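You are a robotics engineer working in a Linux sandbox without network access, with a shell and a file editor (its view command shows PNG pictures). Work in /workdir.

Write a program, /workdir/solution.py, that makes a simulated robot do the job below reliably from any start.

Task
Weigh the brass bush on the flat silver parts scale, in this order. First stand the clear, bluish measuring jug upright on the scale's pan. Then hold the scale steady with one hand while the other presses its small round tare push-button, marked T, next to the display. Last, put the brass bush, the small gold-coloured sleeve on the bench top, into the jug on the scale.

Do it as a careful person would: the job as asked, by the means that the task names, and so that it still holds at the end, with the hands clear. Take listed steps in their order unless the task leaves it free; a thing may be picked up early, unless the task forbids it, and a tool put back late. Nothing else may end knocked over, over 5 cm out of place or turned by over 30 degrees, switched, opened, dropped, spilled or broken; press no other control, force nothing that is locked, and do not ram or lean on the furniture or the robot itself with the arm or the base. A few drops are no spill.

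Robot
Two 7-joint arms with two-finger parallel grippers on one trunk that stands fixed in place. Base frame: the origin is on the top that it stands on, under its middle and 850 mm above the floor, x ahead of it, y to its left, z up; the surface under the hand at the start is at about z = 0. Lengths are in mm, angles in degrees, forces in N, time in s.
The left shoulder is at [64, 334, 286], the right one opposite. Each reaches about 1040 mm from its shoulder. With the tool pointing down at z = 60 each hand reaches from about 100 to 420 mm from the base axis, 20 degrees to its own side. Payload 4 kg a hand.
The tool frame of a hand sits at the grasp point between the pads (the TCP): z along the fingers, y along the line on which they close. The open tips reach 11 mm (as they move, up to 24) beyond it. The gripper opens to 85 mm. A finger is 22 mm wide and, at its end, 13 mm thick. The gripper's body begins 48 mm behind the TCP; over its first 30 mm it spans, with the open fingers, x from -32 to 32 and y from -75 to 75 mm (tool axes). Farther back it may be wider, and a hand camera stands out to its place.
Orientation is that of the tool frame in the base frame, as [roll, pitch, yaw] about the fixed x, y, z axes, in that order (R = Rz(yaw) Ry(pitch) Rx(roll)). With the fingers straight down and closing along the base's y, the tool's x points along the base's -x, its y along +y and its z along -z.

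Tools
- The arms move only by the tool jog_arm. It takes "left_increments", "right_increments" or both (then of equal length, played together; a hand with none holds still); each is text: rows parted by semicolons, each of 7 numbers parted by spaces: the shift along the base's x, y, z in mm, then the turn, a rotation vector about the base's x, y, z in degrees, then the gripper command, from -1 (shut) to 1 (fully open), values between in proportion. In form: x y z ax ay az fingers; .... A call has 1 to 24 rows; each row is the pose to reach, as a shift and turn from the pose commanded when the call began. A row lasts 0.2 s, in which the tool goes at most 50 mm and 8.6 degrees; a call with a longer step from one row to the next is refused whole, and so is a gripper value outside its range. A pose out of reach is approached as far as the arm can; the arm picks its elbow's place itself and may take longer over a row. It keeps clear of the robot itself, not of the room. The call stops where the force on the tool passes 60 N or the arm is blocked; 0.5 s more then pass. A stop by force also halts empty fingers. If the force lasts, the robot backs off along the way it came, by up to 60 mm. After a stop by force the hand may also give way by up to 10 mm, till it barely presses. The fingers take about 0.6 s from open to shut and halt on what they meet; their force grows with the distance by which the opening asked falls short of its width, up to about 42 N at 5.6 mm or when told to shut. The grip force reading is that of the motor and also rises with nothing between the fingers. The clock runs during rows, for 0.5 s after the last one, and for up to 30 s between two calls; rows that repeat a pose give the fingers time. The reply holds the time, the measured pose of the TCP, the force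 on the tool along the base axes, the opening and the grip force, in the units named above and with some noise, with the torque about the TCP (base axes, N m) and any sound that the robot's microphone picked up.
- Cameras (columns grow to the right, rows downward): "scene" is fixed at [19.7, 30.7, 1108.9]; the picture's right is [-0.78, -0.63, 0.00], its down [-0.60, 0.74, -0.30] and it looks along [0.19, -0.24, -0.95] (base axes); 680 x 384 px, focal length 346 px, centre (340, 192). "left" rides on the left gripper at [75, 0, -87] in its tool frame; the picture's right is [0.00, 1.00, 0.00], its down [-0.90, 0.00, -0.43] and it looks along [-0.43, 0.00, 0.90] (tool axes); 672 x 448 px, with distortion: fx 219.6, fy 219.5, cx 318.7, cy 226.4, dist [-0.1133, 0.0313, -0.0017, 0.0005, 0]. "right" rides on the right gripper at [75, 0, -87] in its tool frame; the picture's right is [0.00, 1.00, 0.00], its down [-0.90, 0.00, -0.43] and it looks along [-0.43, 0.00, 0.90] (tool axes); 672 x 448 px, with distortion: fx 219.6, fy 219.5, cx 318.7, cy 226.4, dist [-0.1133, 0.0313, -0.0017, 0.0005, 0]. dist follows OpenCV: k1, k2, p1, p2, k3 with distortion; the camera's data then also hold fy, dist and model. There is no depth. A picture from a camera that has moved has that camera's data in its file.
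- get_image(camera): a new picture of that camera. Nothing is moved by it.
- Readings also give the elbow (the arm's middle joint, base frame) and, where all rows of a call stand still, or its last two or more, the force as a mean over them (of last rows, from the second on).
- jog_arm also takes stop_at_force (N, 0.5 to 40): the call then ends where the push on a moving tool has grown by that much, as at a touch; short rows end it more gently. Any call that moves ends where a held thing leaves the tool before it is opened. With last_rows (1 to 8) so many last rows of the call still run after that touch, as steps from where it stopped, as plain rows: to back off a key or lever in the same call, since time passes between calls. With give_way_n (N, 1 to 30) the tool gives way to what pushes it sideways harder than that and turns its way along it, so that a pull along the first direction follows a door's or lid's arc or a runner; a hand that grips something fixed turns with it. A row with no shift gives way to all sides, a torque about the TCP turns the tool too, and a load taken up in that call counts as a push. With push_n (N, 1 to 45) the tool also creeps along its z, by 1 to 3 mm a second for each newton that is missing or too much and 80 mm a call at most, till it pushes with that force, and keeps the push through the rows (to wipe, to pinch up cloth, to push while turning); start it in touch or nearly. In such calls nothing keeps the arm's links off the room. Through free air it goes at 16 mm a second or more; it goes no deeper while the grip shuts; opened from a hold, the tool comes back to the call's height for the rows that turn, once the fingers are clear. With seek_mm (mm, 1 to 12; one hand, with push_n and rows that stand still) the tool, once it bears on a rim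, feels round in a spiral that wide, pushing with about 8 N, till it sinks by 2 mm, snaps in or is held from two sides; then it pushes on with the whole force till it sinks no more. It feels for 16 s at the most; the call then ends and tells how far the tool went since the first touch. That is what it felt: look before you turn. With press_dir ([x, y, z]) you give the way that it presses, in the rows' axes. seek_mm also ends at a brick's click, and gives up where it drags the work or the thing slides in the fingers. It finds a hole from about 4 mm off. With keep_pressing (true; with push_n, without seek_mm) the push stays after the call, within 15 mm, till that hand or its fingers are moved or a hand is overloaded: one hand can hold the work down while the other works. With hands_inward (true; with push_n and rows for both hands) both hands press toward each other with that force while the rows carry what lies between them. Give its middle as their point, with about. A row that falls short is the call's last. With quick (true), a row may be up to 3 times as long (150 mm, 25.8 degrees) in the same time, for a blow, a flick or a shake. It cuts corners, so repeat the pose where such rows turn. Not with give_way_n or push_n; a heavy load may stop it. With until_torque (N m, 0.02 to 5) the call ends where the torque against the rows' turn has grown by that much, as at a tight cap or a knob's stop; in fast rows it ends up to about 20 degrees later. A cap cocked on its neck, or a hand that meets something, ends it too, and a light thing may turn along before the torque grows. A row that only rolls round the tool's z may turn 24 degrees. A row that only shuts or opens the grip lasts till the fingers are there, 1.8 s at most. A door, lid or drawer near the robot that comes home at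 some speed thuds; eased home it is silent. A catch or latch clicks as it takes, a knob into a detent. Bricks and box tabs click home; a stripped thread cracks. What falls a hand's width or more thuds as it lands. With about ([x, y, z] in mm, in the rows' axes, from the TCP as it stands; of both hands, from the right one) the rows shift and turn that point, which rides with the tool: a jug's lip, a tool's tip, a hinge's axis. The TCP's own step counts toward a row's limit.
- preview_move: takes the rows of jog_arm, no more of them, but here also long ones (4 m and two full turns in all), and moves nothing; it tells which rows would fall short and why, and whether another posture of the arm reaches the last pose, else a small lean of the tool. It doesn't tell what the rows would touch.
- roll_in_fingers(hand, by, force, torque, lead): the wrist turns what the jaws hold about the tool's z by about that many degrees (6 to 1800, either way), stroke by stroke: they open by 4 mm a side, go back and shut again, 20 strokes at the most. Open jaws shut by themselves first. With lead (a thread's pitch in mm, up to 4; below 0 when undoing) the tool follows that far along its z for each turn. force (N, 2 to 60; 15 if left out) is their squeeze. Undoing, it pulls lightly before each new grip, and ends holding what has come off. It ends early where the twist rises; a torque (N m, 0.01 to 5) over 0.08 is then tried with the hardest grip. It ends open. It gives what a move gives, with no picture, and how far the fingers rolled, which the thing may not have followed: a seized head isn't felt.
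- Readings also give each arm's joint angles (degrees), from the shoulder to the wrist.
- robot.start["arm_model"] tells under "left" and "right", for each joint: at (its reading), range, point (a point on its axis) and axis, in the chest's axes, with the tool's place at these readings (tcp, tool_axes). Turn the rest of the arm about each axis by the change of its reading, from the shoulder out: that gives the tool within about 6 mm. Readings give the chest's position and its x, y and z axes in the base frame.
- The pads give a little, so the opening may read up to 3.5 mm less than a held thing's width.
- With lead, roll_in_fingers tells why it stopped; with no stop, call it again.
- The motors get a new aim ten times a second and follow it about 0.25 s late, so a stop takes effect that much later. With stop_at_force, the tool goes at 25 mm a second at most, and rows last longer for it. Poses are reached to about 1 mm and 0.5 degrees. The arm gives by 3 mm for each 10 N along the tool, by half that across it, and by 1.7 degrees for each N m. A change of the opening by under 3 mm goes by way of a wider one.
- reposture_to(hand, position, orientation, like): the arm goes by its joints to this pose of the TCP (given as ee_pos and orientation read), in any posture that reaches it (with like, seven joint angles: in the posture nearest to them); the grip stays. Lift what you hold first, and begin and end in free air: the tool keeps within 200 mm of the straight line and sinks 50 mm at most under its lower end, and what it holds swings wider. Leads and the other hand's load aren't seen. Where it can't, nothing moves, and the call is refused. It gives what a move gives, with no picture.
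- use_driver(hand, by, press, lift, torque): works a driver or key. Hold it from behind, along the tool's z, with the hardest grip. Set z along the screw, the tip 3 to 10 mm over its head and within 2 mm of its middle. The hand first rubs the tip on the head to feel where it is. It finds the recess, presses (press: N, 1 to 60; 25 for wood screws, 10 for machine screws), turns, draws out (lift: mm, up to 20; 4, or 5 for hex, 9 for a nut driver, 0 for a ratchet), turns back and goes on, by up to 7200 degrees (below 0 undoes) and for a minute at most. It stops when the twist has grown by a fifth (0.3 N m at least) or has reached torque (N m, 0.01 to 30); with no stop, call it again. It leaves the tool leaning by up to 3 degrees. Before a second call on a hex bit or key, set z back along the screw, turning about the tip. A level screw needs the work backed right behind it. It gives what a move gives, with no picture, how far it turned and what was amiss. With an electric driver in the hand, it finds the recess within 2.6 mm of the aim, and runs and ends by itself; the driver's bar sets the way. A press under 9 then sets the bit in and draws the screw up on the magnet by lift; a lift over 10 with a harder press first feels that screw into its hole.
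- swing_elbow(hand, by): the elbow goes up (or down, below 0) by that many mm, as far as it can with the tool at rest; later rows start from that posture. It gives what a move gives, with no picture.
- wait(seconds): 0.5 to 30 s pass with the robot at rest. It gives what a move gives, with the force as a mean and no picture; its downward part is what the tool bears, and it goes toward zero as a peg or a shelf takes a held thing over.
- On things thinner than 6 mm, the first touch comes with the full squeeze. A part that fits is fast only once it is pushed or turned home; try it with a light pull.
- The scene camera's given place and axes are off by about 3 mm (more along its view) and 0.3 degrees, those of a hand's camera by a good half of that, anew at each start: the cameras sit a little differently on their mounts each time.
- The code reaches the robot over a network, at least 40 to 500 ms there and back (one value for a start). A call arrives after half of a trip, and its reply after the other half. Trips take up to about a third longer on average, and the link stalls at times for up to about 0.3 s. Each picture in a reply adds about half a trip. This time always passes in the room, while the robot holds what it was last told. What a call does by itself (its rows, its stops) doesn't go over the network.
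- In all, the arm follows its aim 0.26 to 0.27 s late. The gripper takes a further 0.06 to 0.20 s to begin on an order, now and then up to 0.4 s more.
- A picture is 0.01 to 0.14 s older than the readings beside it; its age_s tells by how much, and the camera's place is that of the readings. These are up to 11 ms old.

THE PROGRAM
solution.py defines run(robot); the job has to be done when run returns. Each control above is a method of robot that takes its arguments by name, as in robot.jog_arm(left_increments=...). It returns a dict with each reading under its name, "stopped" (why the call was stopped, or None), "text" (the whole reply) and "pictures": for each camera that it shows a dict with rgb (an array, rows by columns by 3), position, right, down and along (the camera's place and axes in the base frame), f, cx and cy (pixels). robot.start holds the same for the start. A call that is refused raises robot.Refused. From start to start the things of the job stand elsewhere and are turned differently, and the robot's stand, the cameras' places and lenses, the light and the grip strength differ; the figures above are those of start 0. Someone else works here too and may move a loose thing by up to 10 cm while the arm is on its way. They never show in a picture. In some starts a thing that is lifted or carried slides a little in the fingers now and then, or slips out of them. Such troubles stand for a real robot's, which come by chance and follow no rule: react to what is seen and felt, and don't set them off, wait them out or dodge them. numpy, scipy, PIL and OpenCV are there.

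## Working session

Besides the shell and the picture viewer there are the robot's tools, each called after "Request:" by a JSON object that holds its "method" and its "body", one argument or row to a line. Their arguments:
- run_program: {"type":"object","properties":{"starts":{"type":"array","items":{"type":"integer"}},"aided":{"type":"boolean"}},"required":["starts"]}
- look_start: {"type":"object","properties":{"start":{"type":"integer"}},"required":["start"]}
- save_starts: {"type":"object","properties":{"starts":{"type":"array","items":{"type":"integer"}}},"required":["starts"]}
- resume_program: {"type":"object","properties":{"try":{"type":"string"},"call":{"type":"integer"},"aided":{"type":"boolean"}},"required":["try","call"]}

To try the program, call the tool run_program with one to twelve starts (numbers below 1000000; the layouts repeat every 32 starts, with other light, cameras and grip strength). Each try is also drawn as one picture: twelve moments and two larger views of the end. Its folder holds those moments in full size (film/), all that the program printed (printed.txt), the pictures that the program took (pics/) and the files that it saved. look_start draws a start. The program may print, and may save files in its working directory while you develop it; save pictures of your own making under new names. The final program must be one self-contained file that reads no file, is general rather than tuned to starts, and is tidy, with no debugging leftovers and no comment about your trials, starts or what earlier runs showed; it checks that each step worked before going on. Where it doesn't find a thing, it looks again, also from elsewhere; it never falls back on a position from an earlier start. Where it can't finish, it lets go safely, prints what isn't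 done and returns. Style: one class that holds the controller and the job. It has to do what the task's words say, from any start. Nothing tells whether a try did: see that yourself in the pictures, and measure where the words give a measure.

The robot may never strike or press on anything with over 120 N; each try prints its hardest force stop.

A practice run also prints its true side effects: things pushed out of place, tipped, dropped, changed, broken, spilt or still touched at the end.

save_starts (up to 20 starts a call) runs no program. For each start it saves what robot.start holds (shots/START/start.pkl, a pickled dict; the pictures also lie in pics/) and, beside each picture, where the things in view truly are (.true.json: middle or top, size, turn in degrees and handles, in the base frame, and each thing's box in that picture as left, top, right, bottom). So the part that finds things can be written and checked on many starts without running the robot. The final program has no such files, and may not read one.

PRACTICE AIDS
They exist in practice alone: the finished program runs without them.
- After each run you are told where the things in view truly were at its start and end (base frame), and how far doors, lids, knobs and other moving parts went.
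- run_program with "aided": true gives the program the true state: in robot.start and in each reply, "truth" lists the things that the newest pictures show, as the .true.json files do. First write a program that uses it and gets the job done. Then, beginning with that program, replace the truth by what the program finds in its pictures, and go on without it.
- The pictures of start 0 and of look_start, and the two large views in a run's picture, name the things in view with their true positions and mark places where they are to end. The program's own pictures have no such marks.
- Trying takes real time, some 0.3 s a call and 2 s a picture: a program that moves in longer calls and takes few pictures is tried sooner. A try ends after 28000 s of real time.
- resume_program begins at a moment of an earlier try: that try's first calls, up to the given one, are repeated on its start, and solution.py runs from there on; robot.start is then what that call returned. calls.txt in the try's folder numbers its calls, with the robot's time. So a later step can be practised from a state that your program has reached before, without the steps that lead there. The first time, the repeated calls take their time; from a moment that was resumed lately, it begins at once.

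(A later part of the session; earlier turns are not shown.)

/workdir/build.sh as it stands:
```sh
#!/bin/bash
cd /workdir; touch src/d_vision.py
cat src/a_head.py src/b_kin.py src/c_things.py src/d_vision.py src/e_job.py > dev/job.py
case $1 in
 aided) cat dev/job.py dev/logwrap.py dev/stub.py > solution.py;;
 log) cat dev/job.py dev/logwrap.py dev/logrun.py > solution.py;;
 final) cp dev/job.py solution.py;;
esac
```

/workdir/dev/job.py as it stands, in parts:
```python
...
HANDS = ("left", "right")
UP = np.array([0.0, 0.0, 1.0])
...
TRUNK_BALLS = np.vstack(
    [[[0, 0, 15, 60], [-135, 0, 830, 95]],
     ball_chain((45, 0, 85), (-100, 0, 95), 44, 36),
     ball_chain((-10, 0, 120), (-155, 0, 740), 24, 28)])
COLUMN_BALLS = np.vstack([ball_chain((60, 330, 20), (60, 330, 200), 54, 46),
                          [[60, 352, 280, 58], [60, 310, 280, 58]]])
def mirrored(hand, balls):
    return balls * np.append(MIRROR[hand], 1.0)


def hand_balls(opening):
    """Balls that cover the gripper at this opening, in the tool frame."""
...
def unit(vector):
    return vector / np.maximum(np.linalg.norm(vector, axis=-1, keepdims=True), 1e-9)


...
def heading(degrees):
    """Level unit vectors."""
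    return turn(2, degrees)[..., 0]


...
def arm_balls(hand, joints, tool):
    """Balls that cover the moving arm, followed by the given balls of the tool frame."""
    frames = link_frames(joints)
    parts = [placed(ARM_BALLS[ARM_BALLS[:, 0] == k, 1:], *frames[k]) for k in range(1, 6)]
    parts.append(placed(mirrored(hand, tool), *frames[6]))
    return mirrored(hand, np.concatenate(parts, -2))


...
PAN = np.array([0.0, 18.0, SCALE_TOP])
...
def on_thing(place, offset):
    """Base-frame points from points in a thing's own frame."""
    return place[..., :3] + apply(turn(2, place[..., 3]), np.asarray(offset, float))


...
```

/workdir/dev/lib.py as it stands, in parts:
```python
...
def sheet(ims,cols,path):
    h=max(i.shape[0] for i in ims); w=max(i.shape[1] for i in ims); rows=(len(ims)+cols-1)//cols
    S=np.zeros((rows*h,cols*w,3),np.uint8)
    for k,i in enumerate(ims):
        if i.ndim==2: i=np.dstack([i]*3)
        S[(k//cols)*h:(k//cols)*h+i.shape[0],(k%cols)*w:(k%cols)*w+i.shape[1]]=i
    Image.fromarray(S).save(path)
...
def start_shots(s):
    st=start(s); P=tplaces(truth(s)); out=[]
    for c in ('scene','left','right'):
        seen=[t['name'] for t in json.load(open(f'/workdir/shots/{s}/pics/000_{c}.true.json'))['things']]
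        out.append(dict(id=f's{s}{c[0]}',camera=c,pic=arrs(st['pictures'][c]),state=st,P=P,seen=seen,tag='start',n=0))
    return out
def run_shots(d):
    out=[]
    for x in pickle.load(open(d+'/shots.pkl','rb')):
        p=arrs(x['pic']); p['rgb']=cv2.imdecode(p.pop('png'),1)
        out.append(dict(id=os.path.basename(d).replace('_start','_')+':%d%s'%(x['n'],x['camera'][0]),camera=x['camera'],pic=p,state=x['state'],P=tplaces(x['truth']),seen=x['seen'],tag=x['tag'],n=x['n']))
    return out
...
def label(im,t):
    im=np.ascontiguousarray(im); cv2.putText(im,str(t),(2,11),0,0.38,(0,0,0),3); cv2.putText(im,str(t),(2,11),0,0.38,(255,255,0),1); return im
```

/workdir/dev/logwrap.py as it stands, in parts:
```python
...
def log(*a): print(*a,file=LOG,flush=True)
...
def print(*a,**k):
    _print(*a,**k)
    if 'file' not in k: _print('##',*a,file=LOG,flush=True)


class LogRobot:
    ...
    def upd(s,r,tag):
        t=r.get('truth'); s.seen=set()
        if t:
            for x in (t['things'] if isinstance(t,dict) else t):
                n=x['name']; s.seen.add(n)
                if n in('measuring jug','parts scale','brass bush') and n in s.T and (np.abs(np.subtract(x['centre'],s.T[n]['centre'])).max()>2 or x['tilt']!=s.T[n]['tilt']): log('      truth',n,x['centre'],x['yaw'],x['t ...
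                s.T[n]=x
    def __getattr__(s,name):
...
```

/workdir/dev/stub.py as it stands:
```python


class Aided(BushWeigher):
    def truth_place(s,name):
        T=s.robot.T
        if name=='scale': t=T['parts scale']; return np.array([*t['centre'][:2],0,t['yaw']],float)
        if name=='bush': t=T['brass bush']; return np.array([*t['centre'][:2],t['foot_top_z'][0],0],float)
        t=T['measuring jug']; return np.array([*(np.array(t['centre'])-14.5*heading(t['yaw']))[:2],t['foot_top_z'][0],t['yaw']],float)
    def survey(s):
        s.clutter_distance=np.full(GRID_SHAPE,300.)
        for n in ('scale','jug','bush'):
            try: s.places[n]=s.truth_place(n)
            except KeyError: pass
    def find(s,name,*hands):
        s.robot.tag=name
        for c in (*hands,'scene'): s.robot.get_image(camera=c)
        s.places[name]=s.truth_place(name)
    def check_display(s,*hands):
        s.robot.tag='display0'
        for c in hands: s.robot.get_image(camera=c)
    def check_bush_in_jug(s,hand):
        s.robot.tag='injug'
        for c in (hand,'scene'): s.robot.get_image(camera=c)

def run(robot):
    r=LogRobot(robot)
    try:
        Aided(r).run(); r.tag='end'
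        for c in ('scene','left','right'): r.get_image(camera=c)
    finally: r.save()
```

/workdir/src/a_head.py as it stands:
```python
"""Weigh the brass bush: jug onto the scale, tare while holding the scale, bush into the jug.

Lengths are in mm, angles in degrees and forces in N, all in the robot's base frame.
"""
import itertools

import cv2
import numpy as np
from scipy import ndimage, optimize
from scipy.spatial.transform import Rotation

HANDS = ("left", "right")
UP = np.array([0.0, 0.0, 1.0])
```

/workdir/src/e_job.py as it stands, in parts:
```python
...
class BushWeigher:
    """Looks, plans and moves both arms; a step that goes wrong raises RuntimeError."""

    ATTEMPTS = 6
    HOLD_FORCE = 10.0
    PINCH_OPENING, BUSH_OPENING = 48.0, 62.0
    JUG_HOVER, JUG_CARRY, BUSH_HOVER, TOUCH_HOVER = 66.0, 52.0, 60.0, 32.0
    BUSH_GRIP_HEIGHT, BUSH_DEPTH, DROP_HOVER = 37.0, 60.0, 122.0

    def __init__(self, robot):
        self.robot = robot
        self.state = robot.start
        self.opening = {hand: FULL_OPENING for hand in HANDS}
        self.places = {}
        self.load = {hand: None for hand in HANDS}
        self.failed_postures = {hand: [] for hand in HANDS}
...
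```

View /workdir/dev/a.png

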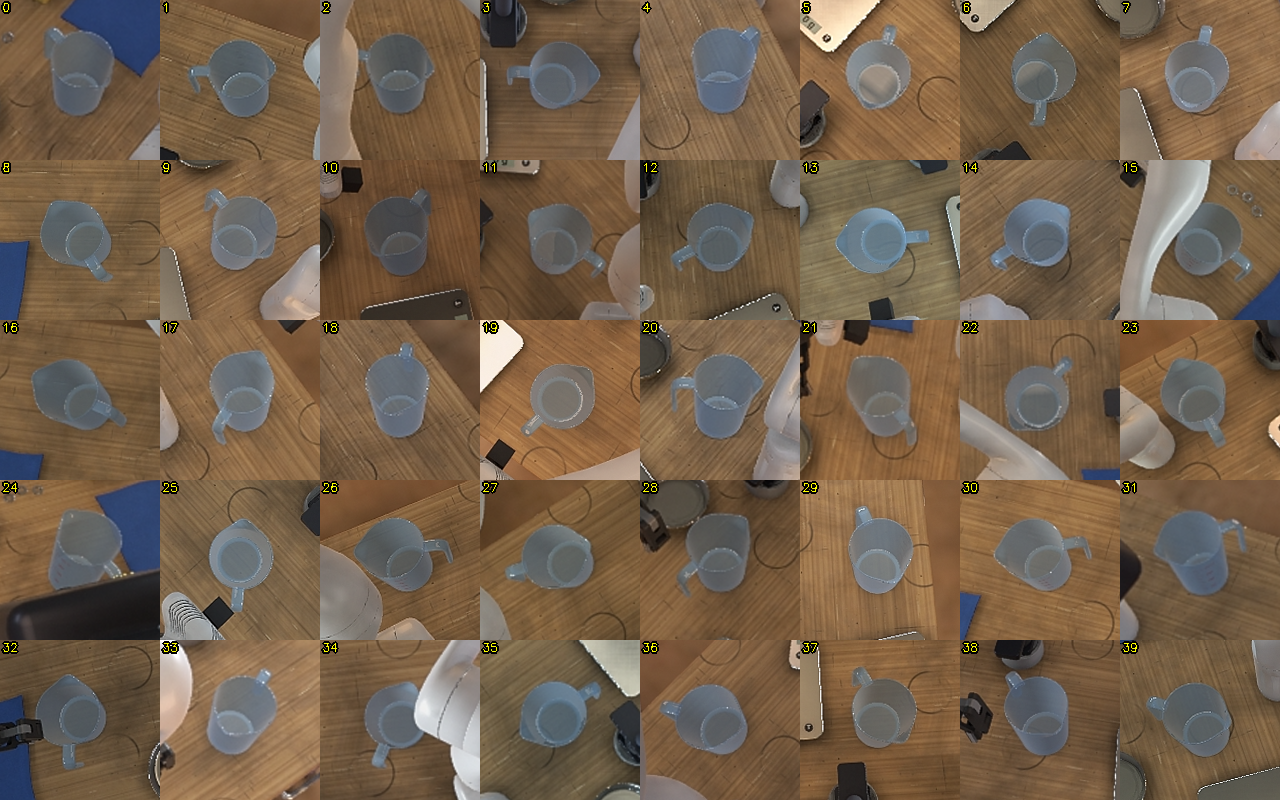

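```bash
cd /workdir && sed -i 's/BUSH_GRIP_HEIGHT, BUSH_DEPTH, DROP_HOVER = 37.0, 60.0, 122.0/BUSH_GRIP_HEIGHT, BUSH_DEPTH, DROP_HOVER = 31.0, 62.0, 120.0/' src/e_job.py && python3 - <<'EOF'
p='dev/stub.py'; s=open(p).read()
s=s.replace('''    def check_display(''','''    def snap(s,tag,*cams):
        s.robot.tag=tag
        for c in cams: s.robot.get_image(camera=c)
    def set_opening(s,hand,opening):
        if opening==0 and s.opening[hand] in (s.PINCH_OPENING,s.BUSH_OPENING): s.snap('pregrip',hand)
        if s.load[hand] is not None and opening>0: s.snap('prerelease',hand)
        super().set_opening(hand,opening)
    def carry(s,hand,*a):
        s.snap('held',hand); return super().carry(hand,*a)
    def park(s,hand):
        n=s.robot.n; super().park(hand)
        if n!=s.robot.n: s.snap('parked',hand)
    def check_display(''')
open(p,'w').write(s)
p='dev/logwrap.py'; s=open(p).read()
s=s.replace("                s.T[n]=x","                if n in('measuring jug','parts scale','brass bush') and n in s.T and np.abs(np.subtract(x['centre'],s.T[n]['centre']))[:2].max()>12 and x['centre'][2]==s.T[n]['centre'][2] and x['foot_top_z'][0]<20: print(s.n,'MOVED',n,s.T[n]['centre'],x['centre'],x['yaw']-s.T[n]['yaw'])\n                s.T[n]=x")
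open(p,'w').write(s)
EOF
./build.sh aided
```

```text
(no output)
```

Request:
{"method": "run_program", "body": {
  "starts": [11,12,13,14,15,16,17,18,19,20,21],
  "aided": true
}}

```text
start 11: the program ran to its end; ended at 150 s after 97 calls; force stops 0; side effects: none; picture: runs/013_start11/film.png
truly, at the start (base frame, mm): measuring jug middle [141.0, -158.0, 73.0], turned -76.0 degrees; parts scale pan top [248.0, 150.0, 18.0], turned -44.0 degrees; parts scale middle [235.0, 137.0, 9.0], turned -44.0 degrees; parts scale tare button middle [214.0, 37.0, 19.0], slid to -0.0 (shut 0.0, open 2.0); brass bush middle [172.0, 358.0, 16.0], turned 123.0 degrees; jug top [137.0, -144.0, 4.0], turned -76.0 degrees; spray degreaser trigger middle [657.0, 64.0, 225.0], turned to -0.0 degrees (shut 0.0, open 20.0); rubber stamp middle [530.0, 50.0, 39.0], turned -90.0 degrees; steel parts dish middle [460.0, -170.0, 21.0], turned -90.0 degrees; spray degreaser middle [670.0, 30.0, 135.0], turned -70.0 degrees; ten millimetre gauge block middle [540.0, 161.0, 5.0], turned -83.0 degrees; nut middle [615.0, -142.0, 18.0], turned -121.0 degrees; wing nut middle [634.0, -118.0, 24.0], turned -157.0 degrees; inspection card middle [430.0, 250.0, 1.0], turned -90.0 degrees; washer middle [622.0, -173.0, 15.0], turned 128.0 degrees; twenty millimetre gauge block middle [540.0, 209.0, 5.0], turned -87.0 degrees
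truly, at the end (base frame, mm): measuring jug middle [261.0, 154.0, 91.0], turned 16.0 degrees; parts scale pan top [248.0, 150.0, 18.0], turned -44.0 degrees; parts scale middle [235.0, 137.0, 9.0], turned -44.0 degrees; parts scale tare button middle [214.0, 37.0, 19.0], slid to -0.0 (shut 0.0, open 2.0); brass bush middle [245.0, 143.0, 38.0], turned 42.0 degrees; jug top [247.0, 150.0, 22.0], turned 16.0 degrees; orange blank middle [330.0, 510.0, 69.0], turned 30.0 degrees; green plug gauge middle [520.0, 490.0, 64.0], turned -90.0 degrees; microfibre cloth middle [342.0, -592.0, 3.0]; red plug gauge middle [540.0, 390.0, 64.0], turned -90.0 degrees; sponge middle [535.0, -530.0, 16.0]; washer middle [510.0, -368.0, 1.0], turned -90.0 degrees
truly, parts that move: parts scale tare button slides from 0 (shut) to 2 (open) mm: -0 at the start, -0 to 1.6 on the way, -0 at the end; spray degreaser trigger turns from 0 (shut) to 20 (open) degrees: -0 at the start, -0 to -0 on the way, -0 at the end; right bench drawer slides from 0 (shut) to 380 (open) mm: 0 at the start, 0 to 0 on the way, 0 at the end
61 MOVED brass bush [172.0, 358.0, 16.0] [170.0, 335.0, 16.0] 2.0
62 MOVED brass bush [170.0, 335.0, 16.0] [167.0, 302.0, 16.0] 8.0
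Done.

start 12: the program ran to its end; ended at 132 s after 85 calls; force stops 0; side effects: none; picture: runs/013_start12/film.png
truly, at the start (base frame, mm): measuring jug middle [181.0, 144.0, 73.0], turned -68.0 degrees; parts scale pan top [398.0, 175.0, 18.0], turned -164.0 degrees; parts scale middle [393.0, 192.0, 9.0], turned -164.0 degrees; parts scale tare button middle [317.0, 260.0, 19.0], slid to -0.0 (shut 0.0, open 2.0); brass bush middle [545.0, 71.0, 16.0], turned 28.0 degrees; jug top [176.0, 158.0, 4.0], turned -68.0 degrees; spray degreaser trigger middle [414.0, -308.0, 225.0], turned to -0.0 degrees (shut 0.0, open 20.0); rubber stamp middle [400.0, -180.0, 39.0], turned 180.0 degrees; steel parts dish middle [180.0, -110.0, 21.0], turned 180.0 degrees; spray degreaser middle [380.0, -320.0, 135.0], turned -160.0 degrees; inspection card middle [600.0, -80.0, 1.0], turned 180.0 degrees; ten millimetre gauge block middle [511.0, -190.0, 5.0], turned -173.0 degrees
truly, at the end (base frame, mm): measuring jug middle [403.0, 159.0, 91.0], turned -78.0 degrees; parts scale pan top [398.0, 175.0, 18.0], turned -164.0 degrees; parts scale middle [393.0, 192.0, 9.0], turned -164.0 degrees; parts scale tare button middle [317.0, 260.0, 19.0], slid to -0.0 (shut 0.0, open 2.0); brass bush middle [400.0, 175.0, 38.0], turned 39.0 degrees; jug top [400.0, 173.0, 22.0], turned -78.0 degrees; spray degreaser trigger middle [414.0, -308.0, 225.0], turned to -0.0 degrees (shut 0.0, open 20.0); spray degreaser middle [380.0, -320.0, 135.0], turned -160.0 degrees; nut middle [232.0, -316.0, 18.0], turned -174.0 degrees; washer middle [208.0, -335.0, 15.0], turned -165.0 degrees; nut middle [192.0, -322.0, 23.0], turned 141.0 degrees; wing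 nut middle [232.0, -284.0, 24.0], turned 113.0 degrees; nut middle [177.0, -328.0, 18.0], turned -83.0 degrees; bolt middle [202.0, -298.0, 23.0], turned 0.0 degrees; steel parts dish middle [200.0, -300.0, 21.0], turned 180.0 degrees; nut middle [208.0, -265.0, 18.0], turned 149.0 degrees
truly, parts that move: parts scale tare button slides from 0 (shut) to 2 (open) mm: -0 at the start, -0 to 1.5 on the way, -0 at the end; spray degreaser trigger turns from 0 (shut) to 20 (open) degrees: -0 at the start, -0 to -0 on the way, -0 at the end; right bench drawer slides from 0 (shut) to 380 (open) mm: 0 at the start, 0 to 0 on the way, 0 at the end
Done.

start 13: the program ran to its end; ended at 136 s after 91 calls; force stops 0; side effects: none; picture: runs/013_start13/film.png
truly, at the start (base frame, mm): measuring jug middle [178.0, -130.0, 73.0], turned 80.0 degrees; parts scale pan top [253.0, 85.0, 18.0], turned -92.0 degrees; parts scale middle [235.0, 86.0, 9.0], turned -92.0 degrees; parts scale tare button middle [147.0, 35.0, 19.0], slid to -0.0 (shut 0.0, open 2.0); brass bush middle [328.0, 240.0, 16.0], turned 126.0 degrees; jug top [176.0, -144.0, 4.0], turned 80.0 degrees; spray degreaser trigger middle [657.0, 164.0, 225.0], turned to -0.0 degrees (shut 0.0, open 20.0); steel parts dish middle [460.0, -70.0, 21.0], turned -90.0 degrees; washer middle [510.0, -200.0, 1.0], turned -90.0 degrees; washer middle [521.0, -234.0, 1.0], turned -90.0 degrees; rubber stamp middle [530.0, 150.0, 39.0], turned -90.0 degrees; washer middle [510.0, -268.0, 1.0], turned -90.0 degrees; nut middle [615.0, -42.0, 18.0], turned -121.0 degrees; washer middle [622.0, -72.0, 15.0], turned 128.0 degrees
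truly, at the end (base frame, mm): measuring jug middle [266.0, 92.0, 91.0], turned 29.0 degrees; parts scale pan top [253.0, 85.0, 18.0], turned -92.0 degrees; parts scale middle [235.0, 86.0, 9.0], turned -92.0 degrees; parts scale tare button middle [147.0, 35.0, 19.0], slid to -0.0 (shut 0.0, open 2.0); brass bush middle [252.0, 85.0, 38.0], turned -179.0 degrees; jug top [253.0, 85.0, 22.0], turned 29.0 degrees; orange blank middle [330.0, 610.0, 69.0], turned 30.0 degrees; microfibre cloth middle [342.0, -492.0, 3.0]; red plug gauge middle [540.0, 490.0, 64.0], turned -90.0 degrees; green plug gauge middle [520.0, 590.0, 64.0], turned -90.0 degrees; inspection card middle [430.0, 350.0, 1.0], turned -90.0 degrees; sponge middle [535.0, -430.0, 16.0]; aluminium slug middle [550.0, -550.0, 30.0], turned -90.0 degrees; fifty millimetre gauge block middle [540.0, 405.0, 5.0], turned -95.0 degrees
truly, parts that move: parts scale tare button slides from 0 (shut) to 2 (open) mm: -0 at the start, -0 to 1.7 on the way, -0 at the end; spray degreaser trigger turns from 0 (shut) to 20 (open) degrees: -0 at the start, -0 to -0 on the way, -0 at the end
Done.

start 14: the program ran to its end; ended at 196 s after 100 calls; force stops 0; side effects: none; picture: runs/013_start14/film.png
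truly, at the start (base frame, mm): measuring jug middle [159.0, 184.0, 73.0], turned 86.0 degrees; parts scale pan top [171.0, -159.0, 18.0], turned 102.0 degrees; parts scale middle [189.0, -155.0, 9.0], turned 102.0 degrees; parts scale tare button middle [262.0, -84.0, 19.0], slid to -0.0 (shut 0.0, open 2.0); brass bush middle [328.0, -364.0, 16.0], turned -14.0 degrees; jug top [158.0, 169.0, 4.0], turned 86.0 degrees
truly, at the end (base frame, mm): measuring jug middle [162.0, -148.0, 91.0], turned 132.0 degrees; parts scale pan top [171.0, -159.0, 18.0], turned 102.0 degrees; parts scale middle [189.0, -155.0, 9.0], turned 102.0 degrees; parts scale tare button middle [262.0, -84.0, 19.0], slid to -0.0 (shut 0.0, open 2.0); brass bush middle [169.0, -166.0, 38.0], turned 72.0 degrees; jug top [171.0, -159.0, 22.0], turned 132.0 degrees
truly, parts that move: parts scale tare button slides from 0 (shut) to 2 (open) mm: -0 at the start, -0 to 1.6 on the way, -0 at the end; left bench drawer slides from 0 (shut) to 380 (open) mm: 0 at the start, 0 to 0 on the way, 0 at the end
64 MOVED brass bush [328.0, -364.0, 16.0] [371.0, -354.0, 16.0] 1.0
65 MOVED brass bush [371.0, -354.0, 16.0] [390.0, -349.0, 16.0] 0.0
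Done.

start 15: the program ran to its end; ended at 167 s after 107 calls; force stops 0; side effects: none; picture: runs/013_start15/film.png
truly, at the start (base frame, mm): measuring jug middle [358.0, -352.0, 73.0], turned -87.0 degrees; parts scale pan top [215.0, 16.0, 18.0], turned -78.0 degrees; parts scale middle [197.0, 12.0, 9.0], turned -78.0 degrees; parts scale tare button middle [124.0, -59.0, 19.0], slid to -0.0 (shut 0.0, open 2.0); brass bush middle [426.0, 354.0, 16.0], turned 101.0 degrees; jug top [357.0, -337.0, 4.0], turned -87.0 degrees; spray degreaser trigger middle [657.0, 64.0, 225.0], turned to -0.0 degrees (shut 0.0, open 20.0); spray degreaser middle [670.0, 30.0, 135.0], turned -70.0 degrees; rubber stamp middle [530.0, 50.0, 39.0], turned -90.0 degrees; steel parts dish middle [460.0, -170.0, 21.0], turned -90.0 degrees; ten millimetre gauge block middle [540.0, 161.0, 5.0], turned -83.0 degrees
truly, at the end (base frame, mm): measuring jug middle [230.0, 17.0, 91.0], turned 9.0 degrees; parts scale pan top [215.0, 16.0, 18.0], turned -78.0 degrees; parts scale middle [197.0, 12.0, 9.0], turned -78.0 degrees; parts scale tare button middle [124.0, -59.0, 19.0], slid to -0.0 (shut 0.0, open 2.0); brass bush middle [212.0, 13.0, 38.0], turned 17.0 degrees; jug top [215.0, 15.0, 22.0], turned 9.0 degrees; orange blank middle [330.0, 510.0, 69.0], turned 30.0 degrees; lid middle [670.0, -520.0, 210.0], turned -90.0 degrees; green plug gauge middle [520.0, 490.0, 64.0], turned -90.0 degrees; microfibre cloth middle [342.0, -592.0, 3.0]; red plug gauge middle [540.0, 390.0, 64.0], turned -90.0 degrees; sponge middle [535.0, -530.0, 16.0]; washer middle [510.0, -368.0, 1.0], turned -90.0 degrees
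truly, parts that move: parts scale tare button slides from 0 (shut) to 2 (open) mm: -0 at the start, -0 to 1.6 on the way, -0 at the end; spray degreaser trigger turns from 0 (shut) to 20 (open) degrees: -0 at the start, -0 to -0 on the way, -0 at the end
12 MOVED measuring jug [358.0, -352.0, 73.0] [337.0, -288.0, 73.0] 1.0
13 MOVED measuring jug [337.0, -288.0, 73.0] [329.0, -262.0, 73.0] 0.0
Setback: the fingers missed the jug.
Done.

start 16: the program ran to its end; ended at 166 s after 123 calls; force stops 0; side effects: none; picture: runs/013_start16/film.png
truly, at the start (base frame, mm): measuring jug middle [120.0, -588.0, 73.0], turned 72.0 degrees; parts scale pan top [209.0, -46.0, 18.0], turned -44.0 degrees; parts scale middle [197.0, -59.0, 9.0], turned -44.0 degrees; parts scale tare button middle [177.0, -159.0, 19.0], slid to -0.0 (shut 0.0, open 2.0); brass bush middle [164.0, 294.0, 16.0], turned 20.0 degrees; jug top [116.0, -602.0, 4.0], turned 72.0 degrees; spray degreaser trigger middle [657.0, -136.0, 225.0], turned to -0.0 degrees (shut 0.0, open 20.0); rubber stamp middle [530.0, -150.0, 39.0], turned -90.0 degrees; ten millimetre gauge block middle [540.0, -39.0, 5.0], turned -83.0 degrees; spray degreaser middle [670.0, -170.0, 135.0], turned -70.0 degrees; twenty millimetre gauge block middle [540.0, 9.0, 5.0], turned -87.0 degrees; inspection card middle [430.0, 50.0, 1.0], turned -90.0 degrees; thirty millimetre gauge block middle [540.0, 57.0, 5.0], turned -91.0 degrees; fifty millimetre gauge block middle [540.0, 105.0, 5.0], turned -95.0 degrees; red plug gauge middle [540.0, 190.0, 64.0], turned -90.0 degrees; steel setting ring middle [650.0, 30.0, 11.0], turned -90.0 degrees
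truly, at the end (base frame, mm): measuring jug middle [213.0, -32.0, 91.0], turned 76.0 degrees; parts scale pan top [209.0, -46.0, 18.0], turned -44.0 degrees; parts scale middle [197.0, -59.0, 9.0], turned -44.0 degrees; parts scale tare button middle [177.0, -159.0, 19.0], slid to -0.0 (shut 0.0, open 2.0); brass bush middle [220.0, -50.0, 38.0], turned 46.0 degrees; jug top [210.0, -46.0, 22.0], turned 76.0 degrees; orange blank middle [330.0, 570.0, 69.0], turned 70.0 degrees; orange blank middle [330.0, 310.0, 69.0], turned 30.0 degrees; orange blank middle [522.0, 582.0, 73.0], turned -10.0 degrees; steel parts dish middle [460.0, -370.0, 21.0], turned -90.0 degrees; washer middle [510.0, -500.0, 1.0], turned -90.0 degrees; green plug gauge middle [520.0, 290.0, 64.0], turned -90.0 degrees; washer middle [521.0, -534.0, 1.0], turned -90.0 degrees; washer middle [510.0, -568.0, 1.0], turned -90.0 degrees; orange blank middle [655.0, 455.0, 73.0], turned -50.0 degrees
truly, parts that move: parts scale tare button slides from 0 (shut) to 2 (open) mm: -0 at the start, -0 to 1.7 on the way, -0 at the end; spray degreaser trigger turns from 0 (shut) to 20 (open) degrees: -0 at the start, -0 to -0 on the way, -0 at the end; right bench drawer slides from 0 (shut) to 380 (open) mm: 0 at the start, 0 to 0 on the way, 0 at the end
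7 MOVED measuring jug [120.0, -588.0, 73.0] [74.0, -611.0, 73.0] 0.0
Setback: the jug slipped out of the right hand.
Setback: the jug slipped out of the right hand.
Done.

start 17: the program ran to its end; ended at 158 s after 106 calls; force stops 0; side effects: none; picture: runs/013_start17/film.png
truly, at the start (base frame, mm): measuring jug middle [224.0, 258.0, 73.0], turned -154.0 degrees; parts scale pan top [218.0, -128.0, 18.0], turned 133.0 degrees; parts scale middle [231.0, -116.0, 9.0], turned 133.0 degrees; parts scale tare button middle [257.0, -17.0, 19.0], slid to -0.0 (shut 0.0, open 2.0); brass bush middle [0.0, -230.0, 16.0], turned -101.0 degrees; jug top [237.0, 264.0, 4.0], turned -154.0 degrees
truly, at the end (base frame, mm): measuring jug middle [208.0, -139.0, 91.0], turned -138.0 degrees; parts scale pan top [218.0, -128.0, 18.0], turned 133.0 degrees; parts scale middle [231.0, -116.0, 9.0], turned 133.0 degrees; parts scale tare button middle [257.0, -17.0, 19.0], slid to -0.0 (shut 0.0, open 2.0); brass bush middle [210.0, -116.0, 38.0], turned -111.0 degrees; jug top [219.0, -129.0, 22.0], turned -138.0 degrees
truly, parts that move: parts scale tare button slides from 0 (shut) to 2 (open) mm: -0 at the start, -0 to 1.7 on the way, -0 at the end; spray degreaser trigger turns from 0 (shut) to 20 (open) degrees: -0 at the start, -0 to -0 on the way, -0 at the end; left bench drawer slides from 0 (shut) to 380 (open) mm: 0 at the start, 0 to 0 on the way, 0 at the end
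69 MOVED brass bush [0.0, -230.0, 16.0] [-26.0, -275.0, 16.0] 6.0
Setback: the fingers met something on the way down to the bush.
Done.

start 18: the program ran to its end; ended at 157 s after 88 calls; force stops 0; side effects: none; picture: runs/013_start18/film.png
truly, at the start (base frame, mm): measuring jug middle [286.0, 261.0, 73.0], turned 45.0 degrees; parts scale pan top [184.0, -79.0, 18.0], turned 84.0 degrees; parts scale middle [202.0, -81.0, 9.0], turned 84.0 degrees; parts scale tare button middle [294.0, -36.0, 19.0], slid to -0.0 (shut 0.0, open 2.0); brass bush middle [234.0, -374.0, 16.0], turned 134.0 degrees; jug top [276.0, 251.0, 4.0], turned 45.0 degrees
truly, at the end (base frame, mm): measuring jug middle [178.0, -67.0, 91.0], turned 117.0 degrees; parts scale pan top [184.0, -79.0, 18.0], turned 84.0 degrees; parts scale middle [202.0, -81.0, 9.0], turned 84.0 degrees; parts scale tare button middle [294.0, -36.0, 19.0], slid to -0.0 (shut 0.0, open 2.0); brass bush middle [194.0, -80.0, 38.0], turned 52.0 degrees; jug top [185.0, -80.0, 22.0], turned 117.0 degrees
truly, parts that move: parts scale tare button slides from 0 (shut) to 2 (open) mm: -0 at the start, -0 to 1.6 on the way, -0 at the end
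Done.

start 19: the program ran to its end; ended at 134 s after 92 calls; force stops 0; side effects: none; picture: runs/013_start19/film.png
truly, at the start (base frame, mm): measuring jug middle [275.0, 39.0, 73.0], turned -12.0 degrees; parts scale pan top [283.0, -181.0, 18.0], turned 83.0 degrees; parts scale middle [301.0, -183.0, 9.0], turned 83.0 degrees; parts scale tare button middle [393.0, -138.0, 19.0], slid to -0.0 (shut 0.0, open 2.0); brass bush middle [218.0, -412.0, 16.0], turned -136.0 degrees; jug top [261.0, 42.0, 4.0], turned -12.0 degrees
truly, at the end (base frame, mm): measuring jug middle [274.0, -192.0, 91.0], turned -126.0 degrees; parts scale pan top [283.0, -181.0, 18.0], turned 83.0 degrees; parts scale middle [301.0, -183.0, 9.0], turned 83.0 degrees; parts scale tare button middle [393.0, -138.0, 19.0], slid to -0.0 (shut 0.0, open 2.0); brass bush middle [279.0, -174.0, 38.0], turned -51.0 degrees; jug top [283.0, -180.0, 22.0], turned -126.0 degrees
truly, parts that move: parts scale tare button slides from 0 (shut) to 2 (open) mm: -0 at the start, -0 to 1.5 on the way, -0 at the end; left bench drawer slides from 0 (shut) to 380 (open) mm: 0 at the start, 0 to 0 on the way, 0 at the end
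Done.

start 20: the program ran to its end; ended at 150 s after 96 calls; force stops 0; side effects: none; picture: runs/013_start20/film.png
truly, at the start (base frame, mm): measuring jug middle [245.0, -360.0, 73.0], turned 37.0 degrees; parts scale pan top [269.0, -88.0, 18.0], turned -105.0 degrees; parts scale middle [252.0, -83.0, 9.0], turned -105.0 degrees; parts scale tare button middle [155.0, -114.0, 19.0], slid to -0.0 (shut 0.0, open 2.0); brass bush middle [145.0, 237.0, 16.0], turned 65.0 degrees; jug top [233.0, -369.0, 4.0], turned 37.0 degrees; spray degreaser trigger middle [657.0, -136.0, 225.0], turned to -0.0 degrees (shut 0.0, open 20.0); rubber stamp middle [530.0, -150.0, 39.0], turned -90.0 degrees; inspection card middle [430.0, 50.0, 1.0], turned -90.0 degrees; steel parts dish middle [460.0, -370.0, 21.0], turned -90.0 degrees; ten millimetre gauge block middle [540.0, -39.0, 5.0], turned -83.0 degrees; twenty millimetre gauge block middle [540.0, 9.0, 5.0], turned -87.0 degrees; spray degreaser middle [670.0, -170.0, 135.0], turned -70.0 degrees; thirty millimetre gauge block middle [540.0, 57.0, 5.0], turned -91.0 degrees
truly, at the end (base frame, mm): measuring jug middle [281.0, -85.0, 91.0], turned 12.0 degrees; parts scale pan top [269.0, -88.0, 18.0], turned -105.0 degrees; parts scale middle [252.0, -83.0, 9.0], turned -105.0 degrees; parts scale tare button middle [155.0, -114.0, 19.0], slid to -0.0 (shut 0.0, open 2.0); brass bush middle [267.0, -101.0, 38.0], turned 3.0 degrees; jug top [267.0, -87.0, 22.0], turned 12.0 degrees; orange blank middle [330.0, 570.0, 69.0], turned 70.0 degrees; orange blank middle [330.0, 310.0, 69.0], turned 30.0 degrees; orange blank middle [522.0, 582.0, 73.0], turned -10.0 degrees; steel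 parts dish middle [460.0, -370.0, 21.0], turned -90.0 degrees; washer middle [510.0, -500.0, 1.0], turned -90.0 degrees; green plug gauge middle [520.0, 290.0, 64.0], turned -90.0 degrees; washer middle [521.0, -534.0, 1.0], turned -90.0 degrees; washer middle [510.0, -568.0, 1.0], turned -90.0 degrees; orange blank middle [655.0, 455.0, 73.0], turned -50.0 degrees
truly, parts that move: parts scale tare button slides from 0 (shut) to 2 (open) mm: -0 at the start, -0 to 1.6 on the way, -0 at the end; spray degreaser trigger turns from 0 (shut) to 20 (open) degrees: -0 at the start, -0 to -0 on the way, -0 at the end; right bench drawer slides from 0 (shut) to 380 (open) mm: 0 at the start, 0 to 0 on the way, 0 at the end
Done.

start 21: the program ran to its end; ended at 146 s after 103 calls; force stops 0; side effects: none; picture: runs/013_start21/film.png
truly, at the start (base frame, mm): measuring jug middle [245.0, -274.0, 73.0], turned 137.0 degrees; parts scale pan top [209.0, 2.0, 18.0], turned -45.0 degrees; parts scale middle [196.0, -11.0, 9.0], turned -45.0 degrees; parts scale tare button middle [174.0, -111.0, 19.0], slid to -0.0 (shut 0.0, open 2.0); brass bush middle [225.0, 305.0, 16.0], turned 179.0 degrees; jug top [256.0, -284.0, 4.0], turned 137.0 degrees; spray degreaser trigger middle [657.0, 64.0, 225.0], turned to -0.0 degrees (shut 0.0, open 20.0); steel parts dish middle [460.0, -170.0, 21.0], turned -90.0 degrees; rubber stamp middle [530.0, 50.0, 39.0], turned -90.0 degrees
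truly, at the end (base frame, mm): measuring jug middle [212.0, 16.0, 91.0], turned 76.0 degrees; parts scale pan top [209.0, 2.0, 18.0], turned -45.0 degrees; parts scale middle [196.0, -11.0, 9.0], turned -45.0 degrees; parts scale tare button middle [174.0, -111.0, 19.0], slid to -0.0 (shut 0.0, open 2.0); brass bush middle [208.0, -1.0, 38.0], turned -118.0 degrees; jug top [209.0, 2.0, 22.0], turned 76.0 degrees; orange blank middle [330.0, 510.0, 69.0], turned 30.0 degrees; lid middle [670.0, -520.0, 210.0], turned -90.0 degrees; green plug gauge middle [520.0, 490.0, 64.0], turned -90.0 degrees; red plug gauge middle [540.0, 390.0, 64.0], turned -90.0 degrees; microfibre cloth middle [342.0, -592.0, 3.0]; sponge middle [535.0, -530.0, 16.0]; washer middle [510.0, -368.0, 1.0], turned -90.0 degrees
truly, parts that move: parts scale tare button slides from 0 (shut) to 2 (open) mm: -0 at the start, -0 to 1.6 on the way, -0 at the end; spray degreaser trigger turns from 0 (shut) to 20 (open) degrees: -0 at the start, -0 to -0 on the way, -0 at the end; right bench drawer slides from 0 (shut) to 380 (open) mm: 0 at the start, 0 to 0 on the way, 0 at the end
9 MOVED measuring jug [245.0, -274.0, 73.0] [221.0, -334.0, 73.0] 3.0
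11 MOVED measuring jug [221.0, -334.0, 73.0] [215.0, -350.0, 73.0] 0.0
Done.
```

```bash
cd /workdir; f(){ sed -n "/^$2 /,/^$3 /p" runs/013_start$1/log.txt | sed 's/ q \[[^]]*\]//; s/ dq=[0-9]*//' | grep -v MOVED | cut -c1-110; echo; }; f 11 59 64; f 14 62 67; f 15 9 15;  f 17 66 72; f 21 7 12; f 16 5 45 | grep -v pic; grep -c thud runs/013*/log.txt
```

```text
59 t102 rep r [255 122 346] F [0 -1 1] w 62.4  
60 t107 rep r [207 267 311] F [0 1 0] w 62.4  
61 t109 rep r [172 358 90] F [0 0 0] w 62.4  
      truth brass bush [170.0, 335.0, 16.0] 125.0 0
62 pic right
      truth brass bush [167.0, 302.0, 16.0] 133.0 0
63 pic scene
64 t111 rep l [345 462 397] F [0 0 0] w 0.0  

62 t133 rep l [592 -278 498] F [0 0 0] w 62.3  
63 t136 rep l [328 -314 311] F [0 0 0] w 62.3  
64 t139 rep l [328 -364 91] F [0 -1 1] w 62.3  
      truth brass bush [371.0, -354.0, 16.0] -13.0 0
65 pic left
      truth brass bush [390.0, -349.0, 16.0] -13.0 0
66 pic scene
67 t143 rep r [346 -462 397] F [1 0 0] w 0.0  

9 t15 rep r [405 -306 205] F [1 0 0] w 48.5  
10 pic right
11 pic scene
12 t18 jog r [404 -306 186] F [0 0 1] w 48.5  
      truth measuring jug [337.0, -288.0, 73.0] -86.0 0
13 t21 jog r [408 -307 137] F [0 0 -1] w 48.5  
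      truth measuring jug [329.0, -262.0, 73.0] -86.0 0
14 pic right
15 t22 jog r [408 -306 138] F [0 0 0] w 0.0  

66 t111 rep l [0 -230 90] F [0 0 0] w 62.6  
67 pic left
68 pic scene
69 t113 jog l [0 -230 71] F [0 1 0] w 62.6  
      truth brass bush [-26.0, -275.0, 16.0] -95.0 0
70 t115 jog l [0 -231 52] F [0 2 1] w 62.6 touch 
## Setback: the fingers met something on the way down to the bush.
71 t116 jog l [0 -229 121] F [0 0 0] w 62.6  
72 pic scene

7 t9 rep r [314 -236 359] F [-1 1 -1] w 48.4  
8 t11 rep r [311 -267 315] F [-1 0 0] w 48.4  
9 t13 rep r [310 -267 205] F [0 0 0] w 48.4  
      truth measuring jug [221.0, -334.0, 73.0] 140.0 0
10 pic right
11 pic scene
      truth measuring jug [215.0, -350.0, 73.0] 140.0 0
12 t15 rep r [310 -267 315] F [0 0 1] w 48.4  

5 t5 jog r [66 -680 437] F [0 0 -1] w 48.6  
6 t8 rep r [170 -620 315] F [0 0 0] w 48.6  
7 t10 rep r [170 -619 205] F [-1 0 0] w 48.6  
      truth measuring jug [74.0, -611.0, 73.0] 72.0 0
      truth measuring jug [67.0, -615.0, 73.0] 72.0 0
      truth measuring jug [62.0, -617.0, 73.0] 72.0 0
10 t13 rep r [112 -649 205] F [0 0 -1] w 48.6  
13 t14 jog r [112 -648 186] F [0 1 0] w 48.6  
14 t17 jog r [112 -648 138] F [0 0 0] w 48.6  
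16 t19 jog r [112 -648 138] F [0 0 0] w 4.9  
17 t20 jog r [112 -649 192] F [1 1 0] w 4.9  
      truth measuring jug [60.0, -620.0, 105.0] 73.0 2
19 t24 rep r [205 -548 192] F [0 1 0] w 0.0 STOP stopped (right hand): the held thing left the tool; the comma
      truth measuring jug [129.0, -564.0, 73.0] 74.0 0
## Setback: the jug slipped out of the right hand.
20 t24 jog r [205 -547 192] F [0 0 0] w 0.0 STOP stopped in row 1 (right hand): the held thing left the tool; 
23 t26 jog r [205 -548 192] F [0 0 0] w 48.0  
24 t28 rep r [180 -594 205] F [0 0 0] w 48.0  
27 t30 jog r [182 -593 185] F [1 0 0] w 48.0  
28 t32 jog r [179 -595 139] F [0 0 0] w 48.0  
30 t34 jog r [179 -594 139] F [0 1 1] w 5.3  
31 t36 jog r [180 -594 190] F [0 0 0] w 0.0  
## Setback: the jug slipped out of the right hand.
32 t36 jog r [179 -593 190] F [0 0 1] w 0.0 STOP stopped in row 1 (right hand): the held thing left the tool; 
35 t38 jog r [180 -594 190] F [0 1 1] w 48.8  
36 t39 rep r [181 -594 205] F [0 0 0] w 48.8  
39 t41 jog r [180 -594 184] F [1 0 0] w 48.8  
40 t44 jog r [182 -594 139] F [0 0 1] w 48.8  
42 t45 jog r [181 -594 139] F [0 1 0] w 5.3  
43 t47 jog r [182 -594 192] F [0 1 -1] w 5.3  
      truth measuring jug [131.0, -565.0, 125.0] 74.0 0
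45 t50 rep r [238 -465 191] F [0 0 -2] w 5.3  

runs/013_start11/log.txt:0
runs/013_start12/log.txt:0
runs/013_start13/log.txt:0
runs/013_start14/log.txt:0
runs/013_start15/log.txt:0
runs/013_start16/log.txt:0
runs/013_start17/log.txt:0
runs/013_start18/log.txt:0
runs/013_start19/log.txt:0
runs/013_start20/log.txt:0
runs/013_start21/log.txt:0
```

```bash
cd /workdir && python3 -c "
import sys; sys.path.insert(0,'dev')
from lib import *
S=[x for x in run_shots('runs/013_start13') if x['camera']!='scene']
sheet([label(cv2.resize(x['pic']['rgb'],(384,256),interpolation=cv2.INTER_AREA),x['id'][4:]+' '+str(x['tag'])) for x in S][:20],4,'dev/a.png'); print(len(S))
"
```

```text
21
```

View /workdir/dev/a.png

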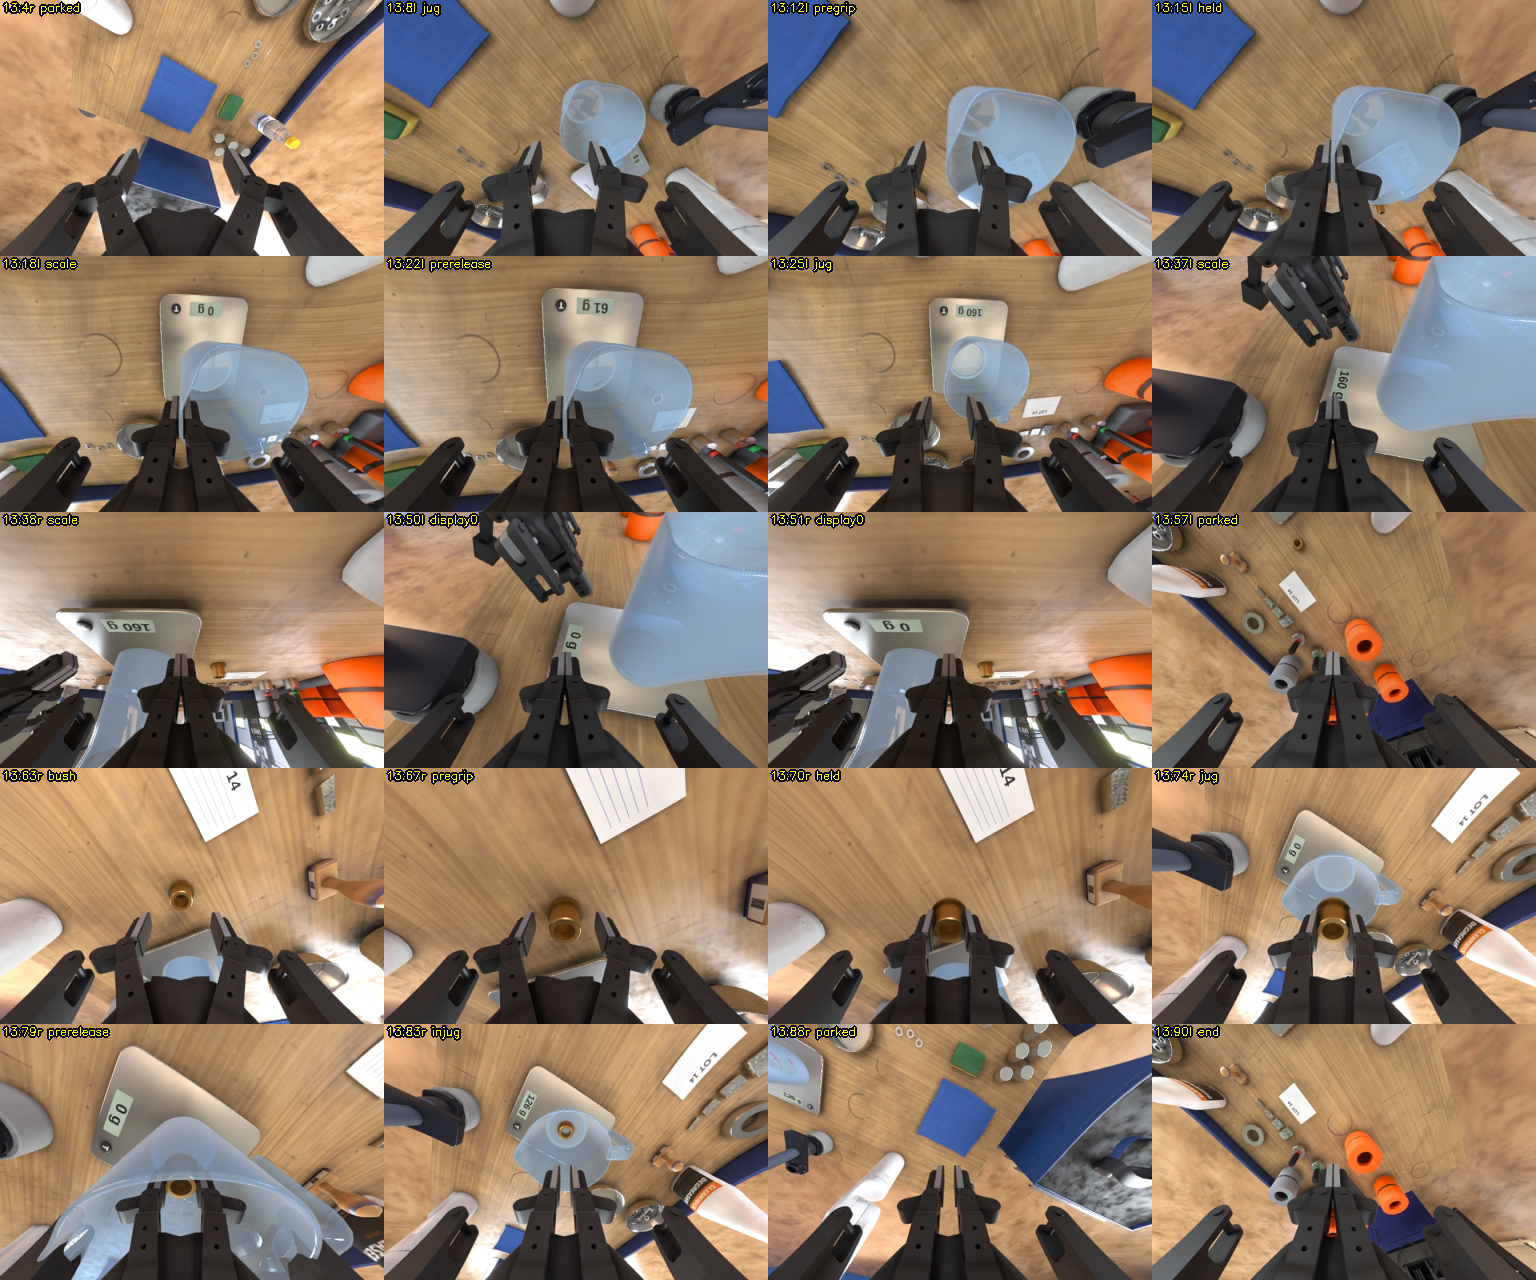

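```bash
cd /workdir && cat > src/d_vision.py <<'EOF'


# ---------------------------------------------------------------- pictures
LIGHT, BLUE, GREEN = range(3)


def project(view, points):
    """Pixel column and row of points; far outside the picture for those behind the camera."""
    local = (points - view["position"]) @ view["axes"]
    depth = np.maximum(local[..., 2], 0.2 * np.abs(local[..., :2]).max(-1) + 1e-6)
    x, y = local[..., 0] / depth, local[..., 1] / depth
    k1, k2, p1, p2, k3 = view["dist"]
    r2 = np.minimum(x * x + y * y, 5.0)
    gain = 1 + r2 * (k1 + r2 * (k2 + r2 * k3))
    bent = np.stack([x * gain + 2 * p1 * x * y + p2 * (r2 + 2 * x * x),
                     y * gain + 2 * p2 * x * y + p1 * (r2 + 2 * y * y)], -1)
    return bent * view["focal"] + view["centre"]


def make_view(picture, balls):
    """A picture as brightness and tints relative to the bench's wood, with the robot masked."""
    dist = picture.get("dist")
    view = {"position": np.array(picture["position"], float),
            "axes": np.array([picture[axis] for axis in ("right", "down", "along")], float).T,
            "focal": np.array([picture["f"], picture.get("fy") or picture["f"]]),
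            "centre": np.array([picture["cx"], picture["cy"]]),
            "dist": np.zeros(5) if dist is None else np.array(dist, float)}
    rgb = cv2.GaussianBlur(np.asarray(picture["rgb"], np.float32), (0, 0), 0.6)
    red, green, blue = np.moveaxis(np.log(rgb + 8), -1, 0)
    layers = np.dstack([(red + green) / 2, blue - red, green - (2 * red + blue) / 3])
    brown = (np.abs(layers[..., BLUE] + 0.8) < 0.5) & (np.abs(layers[..., GREEN]) < 0.15)
    layers -= np.median(layers[brown] if brown.sum() > 500 else layers.reshape(-1, 3), axis=0)

    robot = np.full(rgb.shape[:2], 1e4, np.float32)
    rays = balls[:, :3] - view["position"]
    ranges = np.linalg.norm(rays, axis=-1)
    for k in np.argsort(-ranges):
        radius, along = balls[k, 3], rays[k] / ranges[k]
        if ranges[k] > radius + 10 and along @ view["axes"][:, 2] > 0.1:
            side = unit(np.cross(along, view["axes"][:, 0]))
            ring = heading(np.arange(0, 360, 20)) @ [side, np.cross(along, side), along]
            spread = radius / np.sqrt(1 - (radius / ranges[k]) ** 2)
            outline = project(view, balls[k, :3] + spread * ring)
            cv2.fillPoly(robot, [outline.round().astype(np.int32)], float(ranges[k] - radius))
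    view["layers"] = np.dstack([layers, robot]).astype(np.float32)
    return view


def sample(view, points):
    """Brightness and tints at points; NaN where they are out of the picture or hidden."""
    pixels = project(view, points).reshape(-1, 2).astype(np.float32)
    rows = np.resize(pixels, (len(pixels) // 256 + 1, 256, 2))
    values = cv2.remap(view["layers"], rows, None, cv2.INTER_LINEAR).reshape(-1, 4)
    values = values[:len(pixels)].reshape(points.shape[:-1] + (4,))
    inside = ((pixels > 0) & (pixels < np.array(view["layers"].shape[1::-1]) - 1)).all(-1)
    shown = (inside.reshape(points.shape[:-1])
             & (values[..., 3] > np.linalg.norm(points - view["position"], axis=-1)))
    return np.where(shown[..., None], values[..., :3], np.nan)
EOF
./build.sh aided; cat > dev/data.py <<'EOF'
import sys; sys.path.insert(0,'/workdir/dev')
from lib import *
import job as J
from job import *
def robot_balls(state):
    b=[TRUNK_BALLS]
    for h in HANDS: b+= [mirrored(h,COLUMN_BALLS),arm_balls(h,np.array(state[h+'_joint angles'],float),hand_balls(state[h+'_gripper_width']))]
    return np.vstack(b)
def view(x): return make_view(x['pic'],robot_balls(x['state']))
def all_shots(starts=range(40),runs=('007','012','013')):
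    for s in starts: yield from start_shots(s)
    for r in runs:
        for d in sorted(glob.glob(f'/workdir/runs/{r}_*')): yield from run_shots(d)
def show(x,v=None):
    im=x['pic']['rgb'].copy()
    if v is not None: im[::2,::2][v['layers'][::2,::2,3]<5000]=(255,0,255)
    return im
EOF
cat > dev/t1.py <<'EOF'
from data import *
import matplotlib
EOF
python3 dev/t1.py 2>&1 | tail -1; cat > dev/t1.py <<'EOF'
from data import *
R={}
def add(k,v):
    if np.isfinite(v[...,0]).mean()>0.6: R.setdefault(k,[]).append(np.nanmedian(v.reshape(-1,3),0))
ring=heading(np.arange(0,360,20.))
for x in all_shots():
    v=view(x); P=x['P']; c='S' if x['camera']=='scene' else 'H'
    if 'jug' in P and (c=='S' or x['tag'] in('jug','pregrip','start')) and v['position'][2]>200 and np.linalg.norm(v['position']-P['jug'][:3])<(2000 if c=='S' else 600):
        j=P['jug']; add(c+' jug z%d'%(j[2]>10),sample(v,np.vstack([j[:3]+40*ring+z*UP for z in(20,70,130)])))
    if 'bush' in P and P['bush'][2]<5 and (c=='S' or x['tag'] in('bush','start','pregrip')) and np.linalg.norm(v['position']-P['bush'][:3])<(2000 if c=='S' else 500):
        j=P['bush']; add(c+' bush',sample(v,np.vstack([j[:3]+11*ring+z*UP for z in(5,15,28)]))); add(c+' wood',sample(v,j[:3]+50*ring))
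    if x['tag']=='start' and c=='S':
        if 'scale' in P: add('S scale',sample(v,on_thing(P['scale'],PAN+60*ring)))
        for t in json.load(open(f"/workdir/shots/{x['id'][1:-1]}/pics/000_scene.true.json"))['things']:
            if t['name'] in('grey blank','steel parts dish','orange blank','lid','microfibre cloth','rubber stamp','water bottle','steel setting ring'): add('S '+t['name'],sample(v,np.array(t['centre'])+0.3*min(t['size'][:2])*ring))
np.set_printoptions(precision=2,suppress=True,linewidth=200)
for k in sorted(R):
    a=np.array(R[k]); print('%-22s'%k,len(a),*[n+str(np.percentile(a[:,i],[0,10,50,90,100])) for i,n in enumerate('LBG')])
EOF
export OMP_NUM_THREADS=1 OPENBLAS_NUM_THREADS=1; time python3 dev/t1.py 2>&1 | tail -30
```

```text
ModuleNotFoundError: No module named 'matplotlib'
Traceback (most recent call last):
  File "/workdir/dev/t1.py", line 15, in <module>
    if t['name'] in('grey blank','steel parts dish','orange blank','lid','microfibre cloth','rubber stamp','water bottle','steel setting ring'): add('S '+t['name'],sample(v,np.array(t['centre'])+0.3*min(t['size'][:2])*ring))
                                                                                                                                                                                                           ~^^^^^^^^
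KeyError: 'size'
real	0m8.760s
user	0m8.400s
sys	0m0.305s
```

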